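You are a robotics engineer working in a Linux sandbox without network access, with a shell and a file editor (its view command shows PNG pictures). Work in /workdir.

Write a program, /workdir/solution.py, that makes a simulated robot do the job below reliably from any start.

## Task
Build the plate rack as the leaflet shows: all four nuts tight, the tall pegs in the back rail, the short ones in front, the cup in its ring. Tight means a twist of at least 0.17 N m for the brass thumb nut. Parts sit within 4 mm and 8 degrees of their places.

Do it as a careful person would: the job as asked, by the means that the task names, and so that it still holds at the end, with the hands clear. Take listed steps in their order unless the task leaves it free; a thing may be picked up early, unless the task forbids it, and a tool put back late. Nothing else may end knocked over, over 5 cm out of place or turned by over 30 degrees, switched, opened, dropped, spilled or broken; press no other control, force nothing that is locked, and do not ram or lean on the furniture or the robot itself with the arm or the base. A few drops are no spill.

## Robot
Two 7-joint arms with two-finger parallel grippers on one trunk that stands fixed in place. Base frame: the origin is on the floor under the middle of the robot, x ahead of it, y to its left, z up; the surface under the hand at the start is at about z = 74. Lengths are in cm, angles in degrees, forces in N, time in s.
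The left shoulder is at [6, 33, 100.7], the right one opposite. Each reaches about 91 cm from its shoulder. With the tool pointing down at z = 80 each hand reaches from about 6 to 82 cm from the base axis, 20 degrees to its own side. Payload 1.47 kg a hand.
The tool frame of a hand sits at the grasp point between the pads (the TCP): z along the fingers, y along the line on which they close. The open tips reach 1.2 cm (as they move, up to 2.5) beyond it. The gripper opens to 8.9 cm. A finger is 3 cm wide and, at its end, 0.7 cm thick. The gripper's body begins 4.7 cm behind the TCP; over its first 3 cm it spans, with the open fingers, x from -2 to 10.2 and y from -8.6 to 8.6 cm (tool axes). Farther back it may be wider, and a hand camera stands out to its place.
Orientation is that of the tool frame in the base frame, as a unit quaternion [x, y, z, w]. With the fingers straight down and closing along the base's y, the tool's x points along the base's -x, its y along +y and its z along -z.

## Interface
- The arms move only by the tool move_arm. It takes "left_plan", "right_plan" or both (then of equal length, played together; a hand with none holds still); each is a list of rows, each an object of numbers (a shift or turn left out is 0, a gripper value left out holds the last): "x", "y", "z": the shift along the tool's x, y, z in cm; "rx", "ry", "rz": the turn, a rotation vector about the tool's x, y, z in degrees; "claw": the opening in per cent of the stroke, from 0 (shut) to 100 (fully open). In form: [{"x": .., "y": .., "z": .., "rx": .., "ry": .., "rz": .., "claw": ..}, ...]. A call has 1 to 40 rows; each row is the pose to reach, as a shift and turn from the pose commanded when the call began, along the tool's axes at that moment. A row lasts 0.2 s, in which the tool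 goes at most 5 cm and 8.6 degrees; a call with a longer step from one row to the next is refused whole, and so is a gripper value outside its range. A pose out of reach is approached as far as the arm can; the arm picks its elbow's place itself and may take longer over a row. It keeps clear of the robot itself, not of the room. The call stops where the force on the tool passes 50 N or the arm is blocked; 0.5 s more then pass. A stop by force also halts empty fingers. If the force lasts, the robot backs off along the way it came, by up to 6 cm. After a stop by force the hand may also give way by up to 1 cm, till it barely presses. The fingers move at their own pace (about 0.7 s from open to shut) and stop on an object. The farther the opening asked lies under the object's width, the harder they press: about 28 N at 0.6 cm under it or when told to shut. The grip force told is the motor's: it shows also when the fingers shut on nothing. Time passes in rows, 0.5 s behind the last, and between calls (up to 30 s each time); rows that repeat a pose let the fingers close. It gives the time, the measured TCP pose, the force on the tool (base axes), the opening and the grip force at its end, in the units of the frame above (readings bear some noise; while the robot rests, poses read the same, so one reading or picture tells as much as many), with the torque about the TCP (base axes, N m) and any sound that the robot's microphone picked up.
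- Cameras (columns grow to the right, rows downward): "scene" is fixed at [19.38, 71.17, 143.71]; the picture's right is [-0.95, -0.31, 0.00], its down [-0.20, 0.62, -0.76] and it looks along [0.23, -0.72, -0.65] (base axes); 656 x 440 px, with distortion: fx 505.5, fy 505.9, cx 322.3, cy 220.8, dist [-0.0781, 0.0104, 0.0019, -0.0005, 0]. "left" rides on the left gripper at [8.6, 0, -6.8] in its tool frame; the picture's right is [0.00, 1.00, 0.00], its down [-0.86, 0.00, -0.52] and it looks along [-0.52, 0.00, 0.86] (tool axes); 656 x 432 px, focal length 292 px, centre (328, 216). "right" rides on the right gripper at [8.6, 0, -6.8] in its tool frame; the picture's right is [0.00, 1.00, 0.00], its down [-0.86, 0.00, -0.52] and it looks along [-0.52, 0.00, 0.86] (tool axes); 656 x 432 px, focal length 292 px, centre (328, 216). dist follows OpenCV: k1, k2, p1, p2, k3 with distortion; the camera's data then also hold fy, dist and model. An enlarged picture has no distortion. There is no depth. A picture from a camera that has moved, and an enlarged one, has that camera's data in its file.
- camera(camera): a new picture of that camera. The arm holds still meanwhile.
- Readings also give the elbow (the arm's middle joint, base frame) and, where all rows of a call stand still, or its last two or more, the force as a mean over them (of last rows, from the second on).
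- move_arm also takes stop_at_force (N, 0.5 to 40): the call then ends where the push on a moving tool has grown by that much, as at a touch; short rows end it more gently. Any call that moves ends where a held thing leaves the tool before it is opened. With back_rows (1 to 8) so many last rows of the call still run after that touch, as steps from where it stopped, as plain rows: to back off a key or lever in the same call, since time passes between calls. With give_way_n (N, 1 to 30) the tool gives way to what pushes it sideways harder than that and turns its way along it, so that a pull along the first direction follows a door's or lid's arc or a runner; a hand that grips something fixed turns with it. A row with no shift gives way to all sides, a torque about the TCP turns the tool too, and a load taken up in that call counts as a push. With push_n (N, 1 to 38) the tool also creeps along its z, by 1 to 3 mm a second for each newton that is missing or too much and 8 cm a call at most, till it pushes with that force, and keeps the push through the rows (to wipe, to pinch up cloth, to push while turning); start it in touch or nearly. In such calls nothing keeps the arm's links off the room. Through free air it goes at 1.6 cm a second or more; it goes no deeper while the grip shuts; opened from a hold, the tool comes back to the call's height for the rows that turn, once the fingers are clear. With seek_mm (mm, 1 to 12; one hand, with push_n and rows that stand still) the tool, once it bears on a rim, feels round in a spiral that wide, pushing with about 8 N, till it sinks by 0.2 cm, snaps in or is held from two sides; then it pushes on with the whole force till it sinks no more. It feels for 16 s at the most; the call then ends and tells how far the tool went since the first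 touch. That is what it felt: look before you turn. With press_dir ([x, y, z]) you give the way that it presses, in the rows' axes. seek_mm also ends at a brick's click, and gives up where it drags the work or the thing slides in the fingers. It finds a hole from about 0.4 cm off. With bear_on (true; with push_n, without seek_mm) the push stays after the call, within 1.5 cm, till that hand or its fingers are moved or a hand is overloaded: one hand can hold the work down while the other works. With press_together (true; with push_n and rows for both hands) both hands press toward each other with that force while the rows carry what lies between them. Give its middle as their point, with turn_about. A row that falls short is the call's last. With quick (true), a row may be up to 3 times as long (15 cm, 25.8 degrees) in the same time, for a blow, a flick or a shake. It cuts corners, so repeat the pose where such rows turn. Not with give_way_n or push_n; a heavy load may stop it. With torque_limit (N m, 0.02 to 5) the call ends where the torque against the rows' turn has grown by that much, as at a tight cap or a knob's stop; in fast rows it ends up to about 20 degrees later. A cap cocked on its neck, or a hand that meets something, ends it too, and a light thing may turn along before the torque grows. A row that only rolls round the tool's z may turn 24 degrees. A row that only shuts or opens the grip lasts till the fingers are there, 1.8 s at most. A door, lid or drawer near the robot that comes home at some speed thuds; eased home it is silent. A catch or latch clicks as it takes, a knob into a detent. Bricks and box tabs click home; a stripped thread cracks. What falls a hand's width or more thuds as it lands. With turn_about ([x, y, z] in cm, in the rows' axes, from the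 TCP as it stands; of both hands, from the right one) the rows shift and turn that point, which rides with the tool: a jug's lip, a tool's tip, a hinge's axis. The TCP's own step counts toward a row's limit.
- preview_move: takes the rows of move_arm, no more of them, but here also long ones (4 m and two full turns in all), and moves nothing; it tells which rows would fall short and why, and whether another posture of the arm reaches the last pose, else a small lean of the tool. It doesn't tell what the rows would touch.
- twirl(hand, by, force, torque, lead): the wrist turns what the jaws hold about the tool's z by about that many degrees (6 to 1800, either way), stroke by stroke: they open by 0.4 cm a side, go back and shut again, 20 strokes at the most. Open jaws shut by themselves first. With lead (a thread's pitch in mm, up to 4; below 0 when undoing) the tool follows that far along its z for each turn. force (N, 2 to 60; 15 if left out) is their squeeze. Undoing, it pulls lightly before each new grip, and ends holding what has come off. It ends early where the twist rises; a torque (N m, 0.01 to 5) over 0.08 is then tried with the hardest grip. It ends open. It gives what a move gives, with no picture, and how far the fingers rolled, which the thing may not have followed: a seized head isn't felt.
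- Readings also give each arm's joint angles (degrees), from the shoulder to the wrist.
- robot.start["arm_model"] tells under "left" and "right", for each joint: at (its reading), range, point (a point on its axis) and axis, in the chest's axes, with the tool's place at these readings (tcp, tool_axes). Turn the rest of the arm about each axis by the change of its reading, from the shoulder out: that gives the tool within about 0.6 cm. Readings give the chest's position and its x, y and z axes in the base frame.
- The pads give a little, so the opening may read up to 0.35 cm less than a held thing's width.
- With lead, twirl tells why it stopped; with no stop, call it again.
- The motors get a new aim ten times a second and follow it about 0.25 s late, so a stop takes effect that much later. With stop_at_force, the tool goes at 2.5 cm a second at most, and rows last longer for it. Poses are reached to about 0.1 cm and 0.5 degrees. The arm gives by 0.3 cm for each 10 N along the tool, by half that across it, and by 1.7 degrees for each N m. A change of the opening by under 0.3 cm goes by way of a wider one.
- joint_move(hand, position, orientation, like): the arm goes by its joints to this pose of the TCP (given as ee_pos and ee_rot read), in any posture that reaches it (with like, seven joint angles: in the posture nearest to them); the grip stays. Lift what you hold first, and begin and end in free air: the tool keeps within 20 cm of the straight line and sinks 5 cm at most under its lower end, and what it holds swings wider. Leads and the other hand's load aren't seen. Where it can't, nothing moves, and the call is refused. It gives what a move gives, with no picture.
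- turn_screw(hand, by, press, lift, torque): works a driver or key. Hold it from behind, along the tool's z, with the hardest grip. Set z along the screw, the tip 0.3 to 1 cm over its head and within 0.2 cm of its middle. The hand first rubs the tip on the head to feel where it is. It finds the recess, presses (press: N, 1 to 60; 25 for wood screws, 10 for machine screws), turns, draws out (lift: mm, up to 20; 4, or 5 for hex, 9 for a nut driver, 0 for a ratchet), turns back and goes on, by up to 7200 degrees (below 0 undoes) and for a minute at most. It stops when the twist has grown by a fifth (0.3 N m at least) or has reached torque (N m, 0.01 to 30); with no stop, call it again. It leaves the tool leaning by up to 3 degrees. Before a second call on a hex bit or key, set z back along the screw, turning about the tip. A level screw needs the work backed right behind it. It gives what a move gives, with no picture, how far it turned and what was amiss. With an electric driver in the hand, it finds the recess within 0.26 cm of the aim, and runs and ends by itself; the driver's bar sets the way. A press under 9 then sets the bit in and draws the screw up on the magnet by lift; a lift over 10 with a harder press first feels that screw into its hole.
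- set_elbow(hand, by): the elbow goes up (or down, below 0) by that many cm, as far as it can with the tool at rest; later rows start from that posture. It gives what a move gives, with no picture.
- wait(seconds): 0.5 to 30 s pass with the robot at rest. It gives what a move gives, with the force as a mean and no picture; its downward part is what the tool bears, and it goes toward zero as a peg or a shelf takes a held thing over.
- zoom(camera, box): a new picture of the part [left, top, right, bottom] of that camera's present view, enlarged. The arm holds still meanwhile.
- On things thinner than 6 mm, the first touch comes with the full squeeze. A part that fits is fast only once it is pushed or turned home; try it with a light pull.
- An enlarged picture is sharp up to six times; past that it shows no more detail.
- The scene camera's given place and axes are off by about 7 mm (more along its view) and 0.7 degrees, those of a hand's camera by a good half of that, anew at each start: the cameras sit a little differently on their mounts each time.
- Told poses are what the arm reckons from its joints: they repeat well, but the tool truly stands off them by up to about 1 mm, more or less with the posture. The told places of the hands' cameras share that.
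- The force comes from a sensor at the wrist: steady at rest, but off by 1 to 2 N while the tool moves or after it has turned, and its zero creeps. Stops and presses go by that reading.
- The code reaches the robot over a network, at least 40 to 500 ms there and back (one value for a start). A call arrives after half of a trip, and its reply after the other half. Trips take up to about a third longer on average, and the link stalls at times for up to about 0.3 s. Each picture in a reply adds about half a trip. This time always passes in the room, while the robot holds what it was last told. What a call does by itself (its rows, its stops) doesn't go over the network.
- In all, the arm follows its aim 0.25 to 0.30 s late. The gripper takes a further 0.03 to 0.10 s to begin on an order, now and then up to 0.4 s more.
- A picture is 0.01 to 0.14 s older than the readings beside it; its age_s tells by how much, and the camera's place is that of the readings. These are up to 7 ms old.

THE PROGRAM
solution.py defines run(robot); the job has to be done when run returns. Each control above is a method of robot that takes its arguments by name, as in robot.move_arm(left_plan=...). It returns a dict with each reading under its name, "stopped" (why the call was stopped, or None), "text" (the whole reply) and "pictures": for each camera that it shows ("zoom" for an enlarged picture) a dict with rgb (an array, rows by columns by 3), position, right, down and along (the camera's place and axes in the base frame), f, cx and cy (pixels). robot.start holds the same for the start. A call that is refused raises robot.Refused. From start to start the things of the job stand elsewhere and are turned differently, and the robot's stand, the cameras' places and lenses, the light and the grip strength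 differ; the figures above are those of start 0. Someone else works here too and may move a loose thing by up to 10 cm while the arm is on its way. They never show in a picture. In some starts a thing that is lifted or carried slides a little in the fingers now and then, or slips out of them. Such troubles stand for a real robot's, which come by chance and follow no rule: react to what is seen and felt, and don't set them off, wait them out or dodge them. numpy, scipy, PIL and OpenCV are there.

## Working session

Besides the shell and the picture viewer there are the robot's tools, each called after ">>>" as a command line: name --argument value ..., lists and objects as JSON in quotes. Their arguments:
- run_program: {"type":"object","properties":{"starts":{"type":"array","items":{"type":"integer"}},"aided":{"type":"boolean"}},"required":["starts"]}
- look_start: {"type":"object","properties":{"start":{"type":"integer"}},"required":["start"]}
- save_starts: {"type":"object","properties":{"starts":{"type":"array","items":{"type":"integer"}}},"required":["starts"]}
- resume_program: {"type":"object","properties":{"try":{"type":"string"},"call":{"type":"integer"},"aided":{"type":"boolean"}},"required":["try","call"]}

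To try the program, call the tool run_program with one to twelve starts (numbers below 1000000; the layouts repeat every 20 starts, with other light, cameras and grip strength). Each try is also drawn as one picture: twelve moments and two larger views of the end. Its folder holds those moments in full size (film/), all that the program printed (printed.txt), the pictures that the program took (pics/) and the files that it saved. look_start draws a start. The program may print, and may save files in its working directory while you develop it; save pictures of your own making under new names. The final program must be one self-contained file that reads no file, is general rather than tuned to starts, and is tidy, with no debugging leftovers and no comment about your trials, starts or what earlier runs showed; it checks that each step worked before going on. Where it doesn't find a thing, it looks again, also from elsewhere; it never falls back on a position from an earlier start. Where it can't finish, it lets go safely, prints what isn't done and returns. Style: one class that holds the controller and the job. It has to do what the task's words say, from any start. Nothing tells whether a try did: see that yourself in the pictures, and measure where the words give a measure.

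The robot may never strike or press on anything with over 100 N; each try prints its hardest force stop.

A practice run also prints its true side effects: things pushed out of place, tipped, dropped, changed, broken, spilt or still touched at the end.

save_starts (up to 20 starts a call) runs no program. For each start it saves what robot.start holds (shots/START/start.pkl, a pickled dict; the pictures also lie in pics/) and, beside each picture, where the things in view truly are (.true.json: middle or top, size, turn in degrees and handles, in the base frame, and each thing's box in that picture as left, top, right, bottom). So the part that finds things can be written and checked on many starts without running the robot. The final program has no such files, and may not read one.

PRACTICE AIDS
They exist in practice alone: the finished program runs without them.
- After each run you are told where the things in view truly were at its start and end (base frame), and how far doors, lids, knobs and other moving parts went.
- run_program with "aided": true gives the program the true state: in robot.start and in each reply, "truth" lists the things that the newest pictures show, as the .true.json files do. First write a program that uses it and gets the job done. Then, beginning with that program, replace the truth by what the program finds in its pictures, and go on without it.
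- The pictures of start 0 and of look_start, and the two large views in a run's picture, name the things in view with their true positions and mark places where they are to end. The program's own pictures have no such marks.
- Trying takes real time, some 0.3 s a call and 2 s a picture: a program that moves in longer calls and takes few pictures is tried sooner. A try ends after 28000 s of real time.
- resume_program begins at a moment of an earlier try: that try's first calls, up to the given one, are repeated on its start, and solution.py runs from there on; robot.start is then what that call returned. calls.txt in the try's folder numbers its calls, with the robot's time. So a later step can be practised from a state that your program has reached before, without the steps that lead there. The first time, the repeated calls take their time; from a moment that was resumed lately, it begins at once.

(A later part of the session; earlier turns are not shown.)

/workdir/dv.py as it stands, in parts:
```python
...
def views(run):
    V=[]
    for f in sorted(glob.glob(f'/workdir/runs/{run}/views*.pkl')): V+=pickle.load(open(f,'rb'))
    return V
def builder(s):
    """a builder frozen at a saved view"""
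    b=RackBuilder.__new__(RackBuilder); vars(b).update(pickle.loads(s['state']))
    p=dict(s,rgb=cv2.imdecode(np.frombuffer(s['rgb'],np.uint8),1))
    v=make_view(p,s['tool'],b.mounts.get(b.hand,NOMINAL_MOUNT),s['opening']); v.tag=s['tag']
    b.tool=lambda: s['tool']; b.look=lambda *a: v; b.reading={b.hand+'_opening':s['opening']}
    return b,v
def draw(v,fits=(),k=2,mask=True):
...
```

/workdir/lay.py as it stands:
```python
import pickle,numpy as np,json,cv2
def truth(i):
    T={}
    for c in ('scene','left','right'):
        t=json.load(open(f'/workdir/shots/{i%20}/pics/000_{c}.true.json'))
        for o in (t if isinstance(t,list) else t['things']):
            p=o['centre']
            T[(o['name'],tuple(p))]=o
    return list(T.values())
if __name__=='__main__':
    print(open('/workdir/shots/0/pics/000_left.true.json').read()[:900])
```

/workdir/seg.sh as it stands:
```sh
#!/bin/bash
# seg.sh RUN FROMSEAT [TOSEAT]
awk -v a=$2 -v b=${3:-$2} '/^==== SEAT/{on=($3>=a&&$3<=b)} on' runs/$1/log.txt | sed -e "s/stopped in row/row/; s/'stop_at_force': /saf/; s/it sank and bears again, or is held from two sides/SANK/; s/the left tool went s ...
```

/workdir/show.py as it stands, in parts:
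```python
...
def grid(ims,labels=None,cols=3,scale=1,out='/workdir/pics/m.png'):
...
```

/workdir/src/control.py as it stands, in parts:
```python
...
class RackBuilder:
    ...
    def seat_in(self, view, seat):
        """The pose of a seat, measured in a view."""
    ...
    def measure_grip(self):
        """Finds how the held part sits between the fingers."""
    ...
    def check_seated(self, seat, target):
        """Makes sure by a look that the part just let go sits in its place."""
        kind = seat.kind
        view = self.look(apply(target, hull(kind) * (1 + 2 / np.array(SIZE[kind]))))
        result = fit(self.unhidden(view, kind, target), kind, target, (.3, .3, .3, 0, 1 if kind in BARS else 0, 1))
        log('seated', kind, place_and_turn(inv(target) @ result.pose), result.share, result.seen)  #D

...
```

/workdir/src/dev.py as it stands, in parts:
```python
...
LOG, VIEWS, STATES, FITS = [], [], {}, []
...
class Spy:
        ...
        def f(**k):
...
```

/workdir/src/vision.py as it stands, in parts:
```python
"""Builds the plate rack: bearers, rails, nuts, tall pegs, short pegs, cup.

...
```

```bash
cd /workdir && ./seg.sh 011_start21 5 | sed -n '/^screw/,$p'; ./seg.sh 011_start24 4 | tail -13 | head -9;  ./seg.sh 011_start24 6 | sed -n '/^gap nut/,$p' | grep -v "l mv [0-9]* \[" | sed -n '1,6p;11,20p'; grep -m2 twirl runs/011_start24/calls.txt
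```

```text
screw -183 137 [42.86 17.77 79.01] 81.9
#167 t339.0 l mv 6 [42.89 17.79 81.87] [-13.3 0.1 -0.1] o3.25 J 10
#168 t340.1 l mv 1 [42.88 17.78 81.87] [-13.3 0.1 -0.1] o2.48 J 10
#169 t343.6 l mv 8 {'torque_limit': 0.12} [42.86 17.78 81.83] [176.6 -0.2 -0.1] F [-1.7 1.5 4.8] M [-0.24 -0.32 0.08] o2.48 J -160 row 8: the torque grew by the amount asked MEAS
#170 t344.7 l mv 1 [42.86 17.78 81.82] [176.7 -0.2 0.] o3.32 J -160
turned 170
#171 t347.4 l mv 10 [42.87 17.8 81.83] [-128.6 -0.3 0.] o3.32 J -105
#172 t353.4 l twirl {'by': 40, 'lead': 1.0, 'torque': 0.28} [42.9 17.79 81.82] [-168.2 0.1 0.1] F [-1.4 1.2 4.1] M [-0.23 -0.25 0.09] o3.81 J -145 {'fingers rolled': 40.0, 'strokes': 1}
#173 t354.7 l mv 2 [42.9 17.79 81.82] [-168.2 0.1 0.1] o3.32 J -145
#174 t356.6 l mv 6 [42.8 17.75 86.38] [-168.2 0.1 0.1] o3.32 J -148
#175 V39 check_seated 3.3
seated nut [-0.14 0.14 0.37 0. 0. 0.] 0.661 1
#139 t281.8 l mv 8 {'torque_limit': 0.12} [46.5 24.43 81.28] [-171.5 -0. 0.1] F [0. -0.2 0.] M [0.05 0. 0.03] o2.52 J -158
#140 t282.8 l mv 1 [46.5 24.43 81.28] [-171.5 -0. 0.1] o3.33 J -158
#141 t285.5 l mv 10 [46.56 24.45 81.29] [-1.3 -0.1 0.2] o3.33 J 11
#142 t286.7 l mv 1 [46.59 24.43 81.31] [-1.3 -0.1 0.1] o2.55 J 11
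#143 t289.0 l mv 8 {'torque_limit': 0.12} [46.54 24.44 81.28] [-147.6 -0.1 0.2] F [-0.8 0.1 0.2] M [0.06 -0.08 -0.11] o2.48 J -134 row 8: the torque grew by the amount asked MEAS
#144 t290.1 l mv 1 [46.55 24.44 81.28] [-147.6 -0.1 0.2] o3.33 J -134
turned 2.19e+03
#145 t292.1 l mv 7 [46.54 24.45 81.27] [-116.4 -0.1 0.2] o3.33 J -103
#146 t305.8 l twirl {'by': 40, 'lead': 1.0, 'torque': 0.28} [46.55 24.45 81.26] [-163.6 -0.1 -0.1] F [-0.2 0.1 0.1] M [-0.02 -0.02 0.] o3.71 J -150 {'fingers rolled': 40.0, 'strokes': 2}
gap nut 1.05 [0.09 -0.]
#236 t491.8 l mv 3 {'push_n': 8, 'seek_mm': 2.5} [54.83 24.02 81.66] [-91.9 -0.1 -0.1] F [4.7 2.9 4.4] M [0.04 -0.05 -0.01] o2.48 J -78 {'went': [-0.15, 0.04, -0.57]}
gap after seek nut 0.485 [-0.02 0.03]
#237 V43 measure_grip 4.1
grip nut change [-0.13 0. 0.05 0. 0.19 -0.] 0.978 0.804
gap seen nut 0.538 [-0.01 0.16]
#253 t518.3 l mv 6 {'torque_limit': 0.12} [54.23 23.99 81.18] [-176.1 0.9 0.1] F [-4.4 3.3 2.1] M [0.22 0.11 0.04] o2.45 J -156
#257 t525.1 l mv 6 {'torque_limit': 0.12} [54.14 23.97 81.2] [-175.9 0.9 0.1] F [-5.4 2.3 2.4] M [0.16 0.04 0.03] o2.48 J -156
#261 t531.9 l mv 6 {'torque_limit': 0.12} [54.23 23.97 81.16] [-175.9 0.9 0.3] F [-5.1 2.6 2.6] M [0.15 0.16 0.03] o2.48 J -156
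#265 t539.0 l mv 6 {'torque_limit': 0.12} [54.12 23.99 81.09] [-176. 1. 0.2] F [-4.9 2.7 2.2] M [0.16 0.14 0.05] o2.48 J -156
#269 t545.8 l mv 6 {'torque_limit': 0.12} [54.21 23.99 81.09] [-176.1 0.9 0.1] F [-5.3 2.4 1.9] M [0.18 0.08 0.04] o2.48 J -156
#273 t552.7 l mv 6 {'torque_limit': 0.12} [54.17 23.99 81.04] [-175.8 0.9 0.1] F [-5.7 2. 2.9] M [0.2 0.03 0.02] o2.48 J -155
#277 t559.4 l mv 6 {'torque_limit': 0.12} [54.17 23.97 81.02] [-176. 0.9 0.1] F [-4.9 2.6 2.6] M [0.15 0.14 0.04] o2.48 J -155
#281 t566.0 l mv 6 {'torque_limit': 0.12} [54.15 23.97 80.98] [-175.9 0.9 0.1] F [-5.4 1.9 2.5] M [0.16 0.05 0.02] o2.48 J -155
#285 t572.7 l mv 6 {'torque_limit': 0.12} [54.18 23.96 80.95] [-176. 1. 0.2] F [-5.3 1.5 1.6] M [0.16 0.05 0.02] o2.48 J -155
#289 t579.4 l mv 6 {'torque_limit': 0.12} [54.13 23.97 80.94] [-175.8 0.8 0.1] F [-5.1 2.2 1.9] M [0.13 0.16 0.03] o2.48 J -155
146 305.8 s twirl
221 448.2 s twirl
```

```bash
cd /workdir && for s in 35 24 26; do echo == $s; ./seg.sh 011_start$s 8 12 | grep -E "^(====|plan|grip|rack|rail|gap|seated|TROUB|stand)|over_seat" | awk '/^====/{n=0; printf "\n"} n++<13{printf "%s | ", $0}' | sed 's/tall peg//g; s/change//g; s/==== SEAT//; s/TROUBLE[^|]*/T/g; s/over_seat 1//g; s/#[0-9]* //g' | cut -c1-560; done
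```

```text
== 35

 8 call 398 | stand [66.58 -11.43 74. 0. 0. -10.31] | plan  left 1.83 [58.99 -12.89 84.9 -10.31 16.] [61.93 27.98 87.25 -90.17 16.] 0 | grip   [0. 0.02 -0.01 0.06 0.17 0.] 0.956 0.446 | V53  | rack [0. -0.03 -0.01 0. 0. -0.12] 0.997 0.711 | rail [-0. 0.01 -0.02 0. 0. 0.03] 0.993 0.733 | gap  0.0939 [0.03 0.07] | grip   [-4.16 0.08 0.05 -0.1 19.13 -0.] 0.591 0.436 | gap seen  0.163 [0.11 4.23] | seated  [-0.02 -0.04 0.07 0. 0. -0.] 0.446 1 | 
 9 call 416 | plan  left 2.91 [62.46 -13.45 84.9 -10.22 16.] [61.89 24.57 87.25 -90.29 16.] 0 | grip   [-0.08 0. -0.01 -0.03 0.06 0.] 0.913 0.455 | V58  | rack [0.01 0.02 -0.02 0. 0. 0.1] 1 0.631 | rail [-0.01 0.01 -0.02 0. 0. 0.05] 1 0.626 | gap  0.0808 [0.05 0.07] | grip   [-0.7 -0.04 -0.84 0.18 9.62 -0.01] 0.526 0.559 | gap seen  -0.752 [0.02 0.77] | seated  [0.01 -0.03 0.07 0. 0. 0.] 0.366 1 | 
 10 call 430 | plan  left 4.63 [66.07 -14.13 84.9 -10.17 24.] [61.89 21.17 87.25 -90.19 24.] 0 | grip   [-0.07 -0.01 -0.02 -0.05 0.56 -0.] 1 0.446 | V63  | rack [-0.02 -0. 0. 0. 0. 0.01] 0.988 0.41 | rail [0. 0. -0.01 0. 0. 0.12] 0.988 0.417 | gap  0.0465 [0.01 -0.] | grip   [-0.33 0. 0.12 -0.01 2.04 0.] 0.698 0.426 | gap seen  0.173 [0.02 0.32] | seated  [0.05 -0.01 0.06 0. 0. -0.] 0.347 1 | 
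 11 call 447 | plan  left 7.11 [69.63 -14.77 84.9 -10.08 32.] [61.88 17.79 87.25 -90.18 32.] 0 | grip   [-0.04 0.01 -0.02 0.02 0.46 -0.] 1 0.426 | V68  | rack [0.02 0.02 0. 0. 0. -0.02] 1 0.201 | rail [-0. -0. -0. 0. 0. 0.08] 1 0.223 | gap  0.051 [0.03 -0.] | grip   [-0.22 -0.02 0.04 -0.01 1.19 0.] 0.762 0.416 | gap seen  0.0968 [0.01 0.21] | seated  [-0.05 -0.02 -0.04 0. 0. -0.] 0.578 1 | 
 12 call 463 | plan  right 9.17 [73.16 -15.4 84.9 65.02 32.] [61.89 14.37 87.25 89.81 32.] 0 | grip   [-0.02 -0.02 0. -0.06 0.04 0.] 0.892 0.363 | V77  | rack [-0.01 0.03 0. 0. 0. 0.05] 0.975 0.289 | rail [0. 0.02 -0. 0. 0. -0.03] 0.938 0.0777 | grip   [-0.05 -0.01 -0. 0.02 0.24 -0.] 0.917 0.353 | V88  | rack [0.82 -0.04 -0. 0. 0. -0.32] 0.897 0.352 | rail [-0. 0.04 -0. 0. 0. 0.1] 1 0.0777 | grip   [-0.06 -0.01 0. -0.01 0.22 0.] 0.889 0.353 | V99  | rack [0.74 0.04 0. 0. 0. -0.25] 0.899 0.337 | 
== 24

 8 call 376 | stand [50.03 -20.62 74. 0. 0. -28.56] | plan  left 0.542 [42.37 -19.64 84.9 -28.56 8.] [54.07 19.62 87.25 -92.39 8.] 0 | grip   [0.05 -0.02 -0. 0.02 -0.02 -0.] 0.898 0.485 | V56  | rack [-0. -0.02 -0. 0. 0. 0.01] 1 0.757 | rail [0.01 -0. -0.01 0. 0. 0.11] 1 0.757 | gap  0.0673 [-0. 0.01] | grip   [-0.7 -0. 0.17 -0.05 4.63 0.] 0.378 0.446 | T| grip   [0.02 0.02 -0. 0.07 -0.08 0.] 0.917 0.475 | V59  | rack [0. 0.02 0. 0. 0. 0.05] 0.997 0.755 | 
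 9 call 398 | plan  left 0.993 [45.56 -21.31 84.9 -28.57 8.] [53.92 16.23 87.25 -92.32 8.] 0 | grip   [-0.07 -0.01 0.01 0.06 0.07 0.] 0.958 0.475 | V64  | rack [0.01 -0.03 0. 0. 0. 0.05] 1 0.677 | rail [0.02 -0. -0.01 0. 0. 0.15] 1 0.621 | gap  0.0105 [0.07 0.04] | grip   [-0.71 -0.02 0.16 -0.07 4.2 -0.] 0.609 0.455 | gap seen  0.169 [0.08 0.76] | seated  [-0.01 0.02 0.07 0. 0. -0.] 0.347 1 | 
 10 call 412 | plan  left 1.92 [48.84 -23.07 84.9 -28.43 16.] [53.75 12.83 87.25 -92.27 16.] 0 | grip   [-0.01 -0.03 0.01 -0.1 -0.12 0.] 0.936 0.465 | V69  | rack [0. 0.01 -0.02 0. 0. -0.15] 0.995 0.488 | rail [0.01 -0.01 -0. 0. 0. 0.14] 1 0.471 | gap  0.0681 [0.05 0.03] | grip   [-0.48 -0.01 0.12 0.02 3.1 0.] 0.667 0.446 | gap seen  0.193 [0.06 0.5] | seated  [-0.01 -0. 0.04 0. 0. 0.] 0.485 1 | 
 11 call 426 | plan  left 2.96 [51.94 -24.75 84.9 -28.47 16.] [53.62 9.41 87.25 -92.43 16.] 0 | grip   [0.04 -0.03 0.01 -0.07 0.06 0.] 1 0.436 | V74  | rack [0.01 0. -0. 0. 0. 0.07] 0.986 0.354 | rail [0.01 -0.01 -0. 0. 0. 0.12] 1 0.335 | gap  0.0357 [0.02 0.04] | grip   [-0.07 -0.01 0. 0.03 0.03 0.] 0.348 0.455 | T| grip   [-0.01 0.02 0. 0.14 0.13 0.] 1 0.455 | V77  | rack [-0. 0.01 -0.01 0. 0. -0.01] 0.993 0.357 | rail [0.01 -0.01 -0. 0. 0. 0.13] 1 0.335 | 
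 12 call 452 | plan  right 2.75 [55.09 -26.46 84.9 -28.48 0.] [53.49 6.01 87.25 87.62 0.] 0 | grip   [0.02 -0.02 -0.02 0.09 0.33 -0.] 0.947 0.564 | V89  | rack [-0.02 0.08 0.01 0. 0. 0.03] 1 0.459 | rail [0.06 0.01 -0. 0. 0. -0.09] 1 0.175 | gap  1.41 [0.04 0.] | gap after seek  -0.151 [0.1 -0.06] | grip   [-0.06 -0.01 0.01 0.05 -0.15 -0.] 0.0702 0.564 | T| grip   [-0.19 0. -1.18 -0.01 4.67 -0.01] 0.91 0.663 | V92  | rack [0.03 -0.02 0.01 0. 0. 0.05] 1 0.464 | 
== 26

 8 call 400 | stand [49.8 -22.31 74. 0. 0. 15.79] | plan  left 3.16 [43.64 -26.97 84.9 -59.21 16.] [55.51 17.46 87.25 -90.53 16.] 0 | grip   [0.04 0.01 -0.02 -0.14 0.32 -0.] 0.913 0.451 | V58  | rack [0. 0.02 -0.05 0. 0. -0.03] 0.993 0.723 | rail [-0.01 -0.01 -0.01 0. 0. -0.06] 0.994 0.762 | gap  0.107 [0.03 0.01] | grip   [-0.22 -0.02 0.29 -0.1 2.43 -0.] 0.69 0.412 | gap seen  0.396 [0.02 0.23] | seated  [-0.01 0.01 0.05 0. 0. -0.] 0.294 1 | 
 9 call 417 | plan  left 3.57 [47.08 -25.91 84.9 -59.3 16.] [55.5 14.06 87.25 -90.55 16.] 0 | grip   [0. -0. -0.01 -0.21 0.14 -0.] 0.932 0.436 | V63  | rack [0.02 0.01 -0.06 0. 0. 0.02] 1 0.604 | rail [-0.01 -0. -0.02 0. 0. -0.04] 1 0.626 | gap  0.124 [-0. -0.02] | grip   [-2.13 -0.01 -0.67 0.05 18.37 0.06] 0.5 0.5 | gap seen  -0.542 [-0. 2.11] | seated  [-0. 0. 0.06 0. 0. -0.] 0.327 1 | 
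 10 call 432 | plan  right 3.34 [50.6 -24.93 84.9 15.62 8.] [55.47 10.64 87.25 89.47 8.] 0 | grip   [-0.07 0.02 -0. 0.09 0.26 0.] 0.94 0.495 | V72  | rack [-0.02 -0.01 -0.02 0. 0. -0.12] 1 0.434 | rail [-0.01 -0. 0. 0. 0. -0.05] 1 0.32 | gap  0.0968 [0.02 0.05] | grip   [-2.06 0.01 -0.04 0.06 9.64 -0.02] 0.34 0.465 | T| grip   [0.04 -0. 0.01 0.02 -0.14 0.] 1 0.495 | V75  | rack [-0.04 -0. -0.03 0. 0. -0.08] 1 0.422 | rail [-0.02 -0.01 -0. 0. 0. -0.1] 1 0.296 | 
 11 call 465 | plan  right 0.81 [54.06 -23.91 84.9 15.67 8.] [55.41 7.29 87.25 89.27 8.] 0 | grip   [0.01 0.02 0.01 0.08 -0.18 -0.] 0.94 0.495 | V80  | rack [0.01 0. -0.03 0. 0. 0.08] 1 0.498 | rail [-0.01 -0. -0.01 0. 0. -0.03] 1 0.311 | gap  1.55 [0.04 0.09] | gap after seek  0.00518 [0.09 0.14] | grip   [-4.08 -0.06 0.03 0.1 17.93 -0.04] 0.375 0.396 | T| grip   [0.13 0.01 -0.81 0.01 3.55 -0.01] 0.906 0.634 | V83  | rack [0. -0.02 -0.01 0. 0. -0.03] 1 0.522 | 
 12 call 512 | plan  right 0.573 [57.5 -22.93 84.9 15.72 0.] [55.37 3.92 87.25 89.36 0.] 0 | grip   [0.06 0.02 0.02 0.06 -0.03 0.] 1 0.554 | V99  | rack [0.05 0.05 -0.03 0. 0. -0.13] 0.947 0.459 | rail [-0.03 -0. -0. 0. 0. -0.05] 0.706 0.165 | grip   [0.02 0. 0.02 0.01 -0.16 -0.] 0.964 0.545 | V104  | rack [0.13 0.15 -0. 0. 0. -0.23] 0.946 0.451 | rail [0.02 0.01 -0. 0. 0. 0.04] 0.667 0.175 | grip   [0.01 -0. 0.01 0.02 -0.02 -0.] 0.945 0.545 | V109  | rack [0.13 0.18 -0.01 0. 0. -0.11] 0.957 0.451 | 
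```

```bash
cd /workdir && cat > t2.py <<'E'
"""t2.py cols scale run:idx ... : redo what the builder did with each view and draw the last fit"""
from dv import *
ims=[];L=[];C={}
for a in sys.argv[3:]:
    run,idx=a.split(':'); run=run.replace('_','_start')
    V=C.setdefault(run,None) or views(run); C[run]=V
    for i in map(int,idx.split(',')):
        b,v=builder(V[i]); seat=([s for s in b.seats if not s.done]+[None])[0]; FITS.clear()
        try:
            if v.tag=='over_seat': b.seat_in(v,seat)
            elif v.tag=='measure_grip': b.measure_grip(); FITS.sort(key=lambda f:f[2].share*f[2].seen)
            elif v.tag=='check_seated': b.check_seated(seat,b.board@seat.local)
        except LookupError as e: print(e)
        if FITS: vv,k,r=FITS[-1]; ims.append(draw(vv,[r],2)); L.append(f'{a[:6]} {i} {v.tag} {k} {r.share:.2f} {r.seen:.2f}')
        else: ims.append(draw(v,[],2,False)); L.append(f'{a[:6]} {i} {v.tag}')
grid(ims,L,int(sys.argv[1]),float(sys.argv[2])/2)
E
./seg.sh 011_start21 18 | head -12; python3 t2.py 3 .85 011_35:77 011_26:79,80,81,82,99 011_24:89,90,91 >/dev/null
```

```text
==== SEAT 18 call 485
plan cup left 2.08 [28.47 41.83 82. 0. 0.] [46.87 11.2 83.2 -91.37 0.] 0
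#486 t962.5 l mv 17 [28.51 41.84 88.47] [0. 0. -0.1] o7.0 J -23
#487 V120 look_closely 1.4
#488 t964.4 l mv 5 [28.5 41.86 85.37] [0. 0. -0.1] o7.0 J -23
#489 t967.3 l mv 11 {saf7} [28.45 41.87 82.01] [0. 0. -0.1] F [0. -0.5 0.2] M [0.08 0.01 0.] o7.0 J -23
#490 t968.8 l mv 2 [28.45 41.86 82.02] [0. 0. 0.] o5.41 J -23
#491 t973.9 l mv 22 [46.71 4.26 89.7] [-91.3 0.1 0.1] o5.41 J -52
#492 V121 measure_grip 1.6
grip cup change [-0.08 -0.02 -0.04 0. 0.21 -0.] 0.934 0.67
#493 V122 over_seat 1
board [0.15 0.07 -0.01 0. 0. -0.12] 1 0.0586
```

View /workdir/pics/m.png

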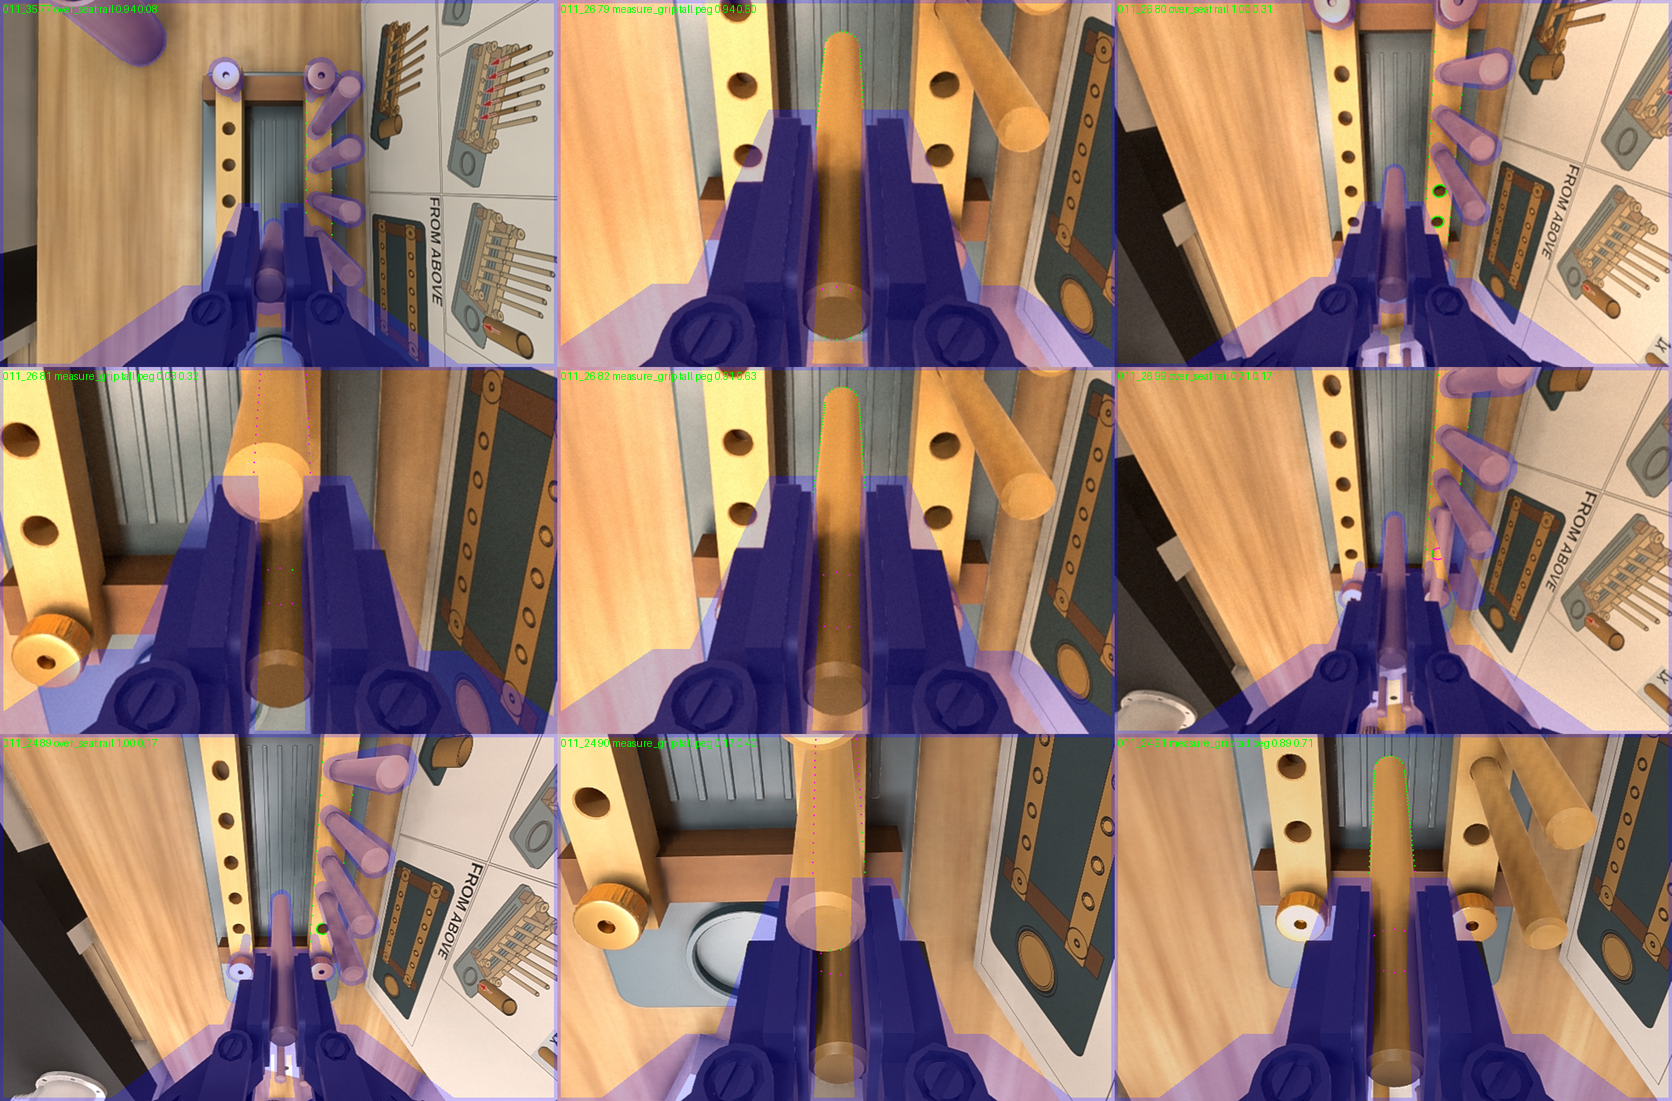

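```bash
cd /workdir && grep -B6 -A7 "fingers met" runs/011_start26/log.txt | cut -c1-170; echo; grep -B7 -A12 "did not get hold" runs/011_start24/log.txt | cut -c1-170; grep -il -E "thud|crack|click" runs/011*/*.txt
```

```text
==== SEAT 1 call 35
plan bearer left 0.0612 [55.96 37.86 76.85 11.4 0.] [51.64 21.85 78.05 -0.84 0.] 0
#36 t83.2 l mv 16 [55.94 37.82 83.33] [11.4 0.1 -0.1] o3.32 J -2 ez 127
#37 V14 look_closely 1.2
#38 t85.2 l mv 5 [55.96 37.81 78.98] [11.4 0.1 -0.1] o3.32 J -5 ez 126
#39 t87.0 l mv 8 {'stop_at_force': 7} [56.06 37.85 78.44] [11.4 0.1 -0.1] F [-0.4 -0.4 1.2] M [0.04 0.01 0.01] o3.32 J -5 ez 125 stopped in row 5: FORCE LINE
TROUBLE the fingers met something on their way down to the bearer
#40 t90.9 l mv 16 [47.52 6.01 95.75] [10.1 14.8 0.] o8.88 J 56 ez 130
#41 V15 view_from_above 1
stock bearer [] 0
#42 t94.0 l mv 8 [34.43 6.64 95.66] [1.1 14.8 -0.2] o8.88 J 60 ez 130
#43 V16 view_from_above 1
stock bearer [] 0
#44 t97.8 l mv 11 [34.38 -15.62 95.79] [3.7 14.9 -0.1] o8.88 J 78 ez 128

plan nut left 2.33 [37.65 -8.23 76.85 -0. 0.] [45.2 2.07 81.25 -93.45 0.] 0
#150 t315.2 l mv 26 [37.71 -8.24 83.18] [0.1 0.1 -0.2] o3.33 J 59 ez 126
#151 V34 look_closely 2.3
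#152 t317.2 l mv 6 [37.69 -8.27 78.32] [0. 0.1 -0.2] o3.33 J 61 ez 125
#153 t319.1 l mv 6 {'stop_at_force': 7} [37.68 -8.28 76.82] [0. 0.1 -0.2] F [0. -0.1 -0.2] M [0.01 0. 0.01] o3.33 J 62 ez 124
#154 t320.6 l mv 2 [37.68 -8.27 76.82] [0. 0.1 -0.2] o0.0 J 62 ez 124
#155 t322.2 l mv 2 [37.68 -8.27 76.82] [0. 0.1 -0.2] o3.26 J 62 ez 124
TROUBLE the fingers did not get hold of the nut
plan nut left 2.4 [31.61 -16.53 76.85 15. 0.] [45.2 2.07 81.25 -93.45 0.] 0
#156 t324.8 l mv 9 [31.73 -16.59 83.32] [15.1 -0.1 -0.2] o3.26 J 85 ez 125
#157 V35 look_closely 2.4
#158 t326.9 l mv 6 [31.55 -16.59 78.39] [15.1 -0.1 -0.2] o3.26 J 86 ez 123
#159 t328.7 l mv 6 {'stop_at_force': 7} [31.65 -16.55 76.86] [15.1 -0.1 -0.2] F [-0.1 0. 0.2] M [0. -0.01 0.] o3.26 J 87 ez 122
#160 t330.0 l mv 2 [31.65 -16.55 76.87] [15.1 -0.1 -0.2] o2.52 J 87 ez 122
#161 t334.9 l mv 21 [49.6 5.13 84.61] [-93.1 -0.2 0.1] o2.52 J -51 ez 127
#162 V36 measure_grip 4.1
grip nut change [-0.01 -0.01 0.02 -0. 0.17 0.] 1 0.804
#163 V37 over_seat 1
rack [-0.03 -0.03 -0.02 0. 0. 0.13] 1 0.25
rail [-0.01 -0.01 -0.01 0. 0. 0.09] 1 0.248
```

```bash
cd /workdir && grep -E "stock (nut|bearer) \[\(" runs/011_start24/log.txt runs/011_start26/log.txt | cut -c1-200; python3 t2.py 3 .7 011_24:34,35 011_26:14 >/dev/null; python3 - <<'E'
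from dv import *
V=views('011_start24')
for i in (7,34,35,39,40,45,46,47,48):
    print(i,V[i]['tag'],[(o['centre']) for o in V[i]['truth'] or [] if 'nut' in o['name']])
E
```

```text
runs/011_start24/log.txt:stock bearer [([49.3 , 41.88, 74. , 5.7]), ([48.64, 31.58, 74. , 4.16])] 0
runs/011_start24/log.txt:stock nut [([34.47, -21.48, 74. , 0.]), ([37.65, -8.23, 74. , 0.]), ([31.61, -16.53, 74. , 0.]), ([30.14, -9.1 , 74. , 0.])] 0
runs/011_start24/log.txt:stock bearer [([49.34, 41.85, 74. , 5.74]), ([48.66, 31.56, 74. , 4.15])] 0
runs/011_start24/log.txt:stock nut [([30.75, -3.52, 74. , 0.])] 0
runs/011_start26/log.txt:stock bearer [([48.51, 27.67, 74. , -1.76]), ([55.95, 37.77, 74. , 11.44])] 0
runs/011_start26/log.txt:stock nut [([36.48, -15.15, 74. , 0.]), ([36.24, -7.82, 74. , 0.]), ([29.89, -14.18, 74. , 0.]), ([35.27, -28.38, 74. , 0.])] 0
runs/011_start26/log.txt:stock bearer [([55.96, 37.86, 74. , 11.4]), ([48.5 , 27.73, 74. , -1.72])] 0
runs/011_start26/log.txt:stock bearer [([50.53, 38.81, 74. , 9.47])] 0
7 view_from_above []
34 look_closely []
35 look_closely []
39 check_seated []
40 look_closely []
45 view_from_above []
46 view_from_above []
47 view_from_above []
48 look_closely []
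```

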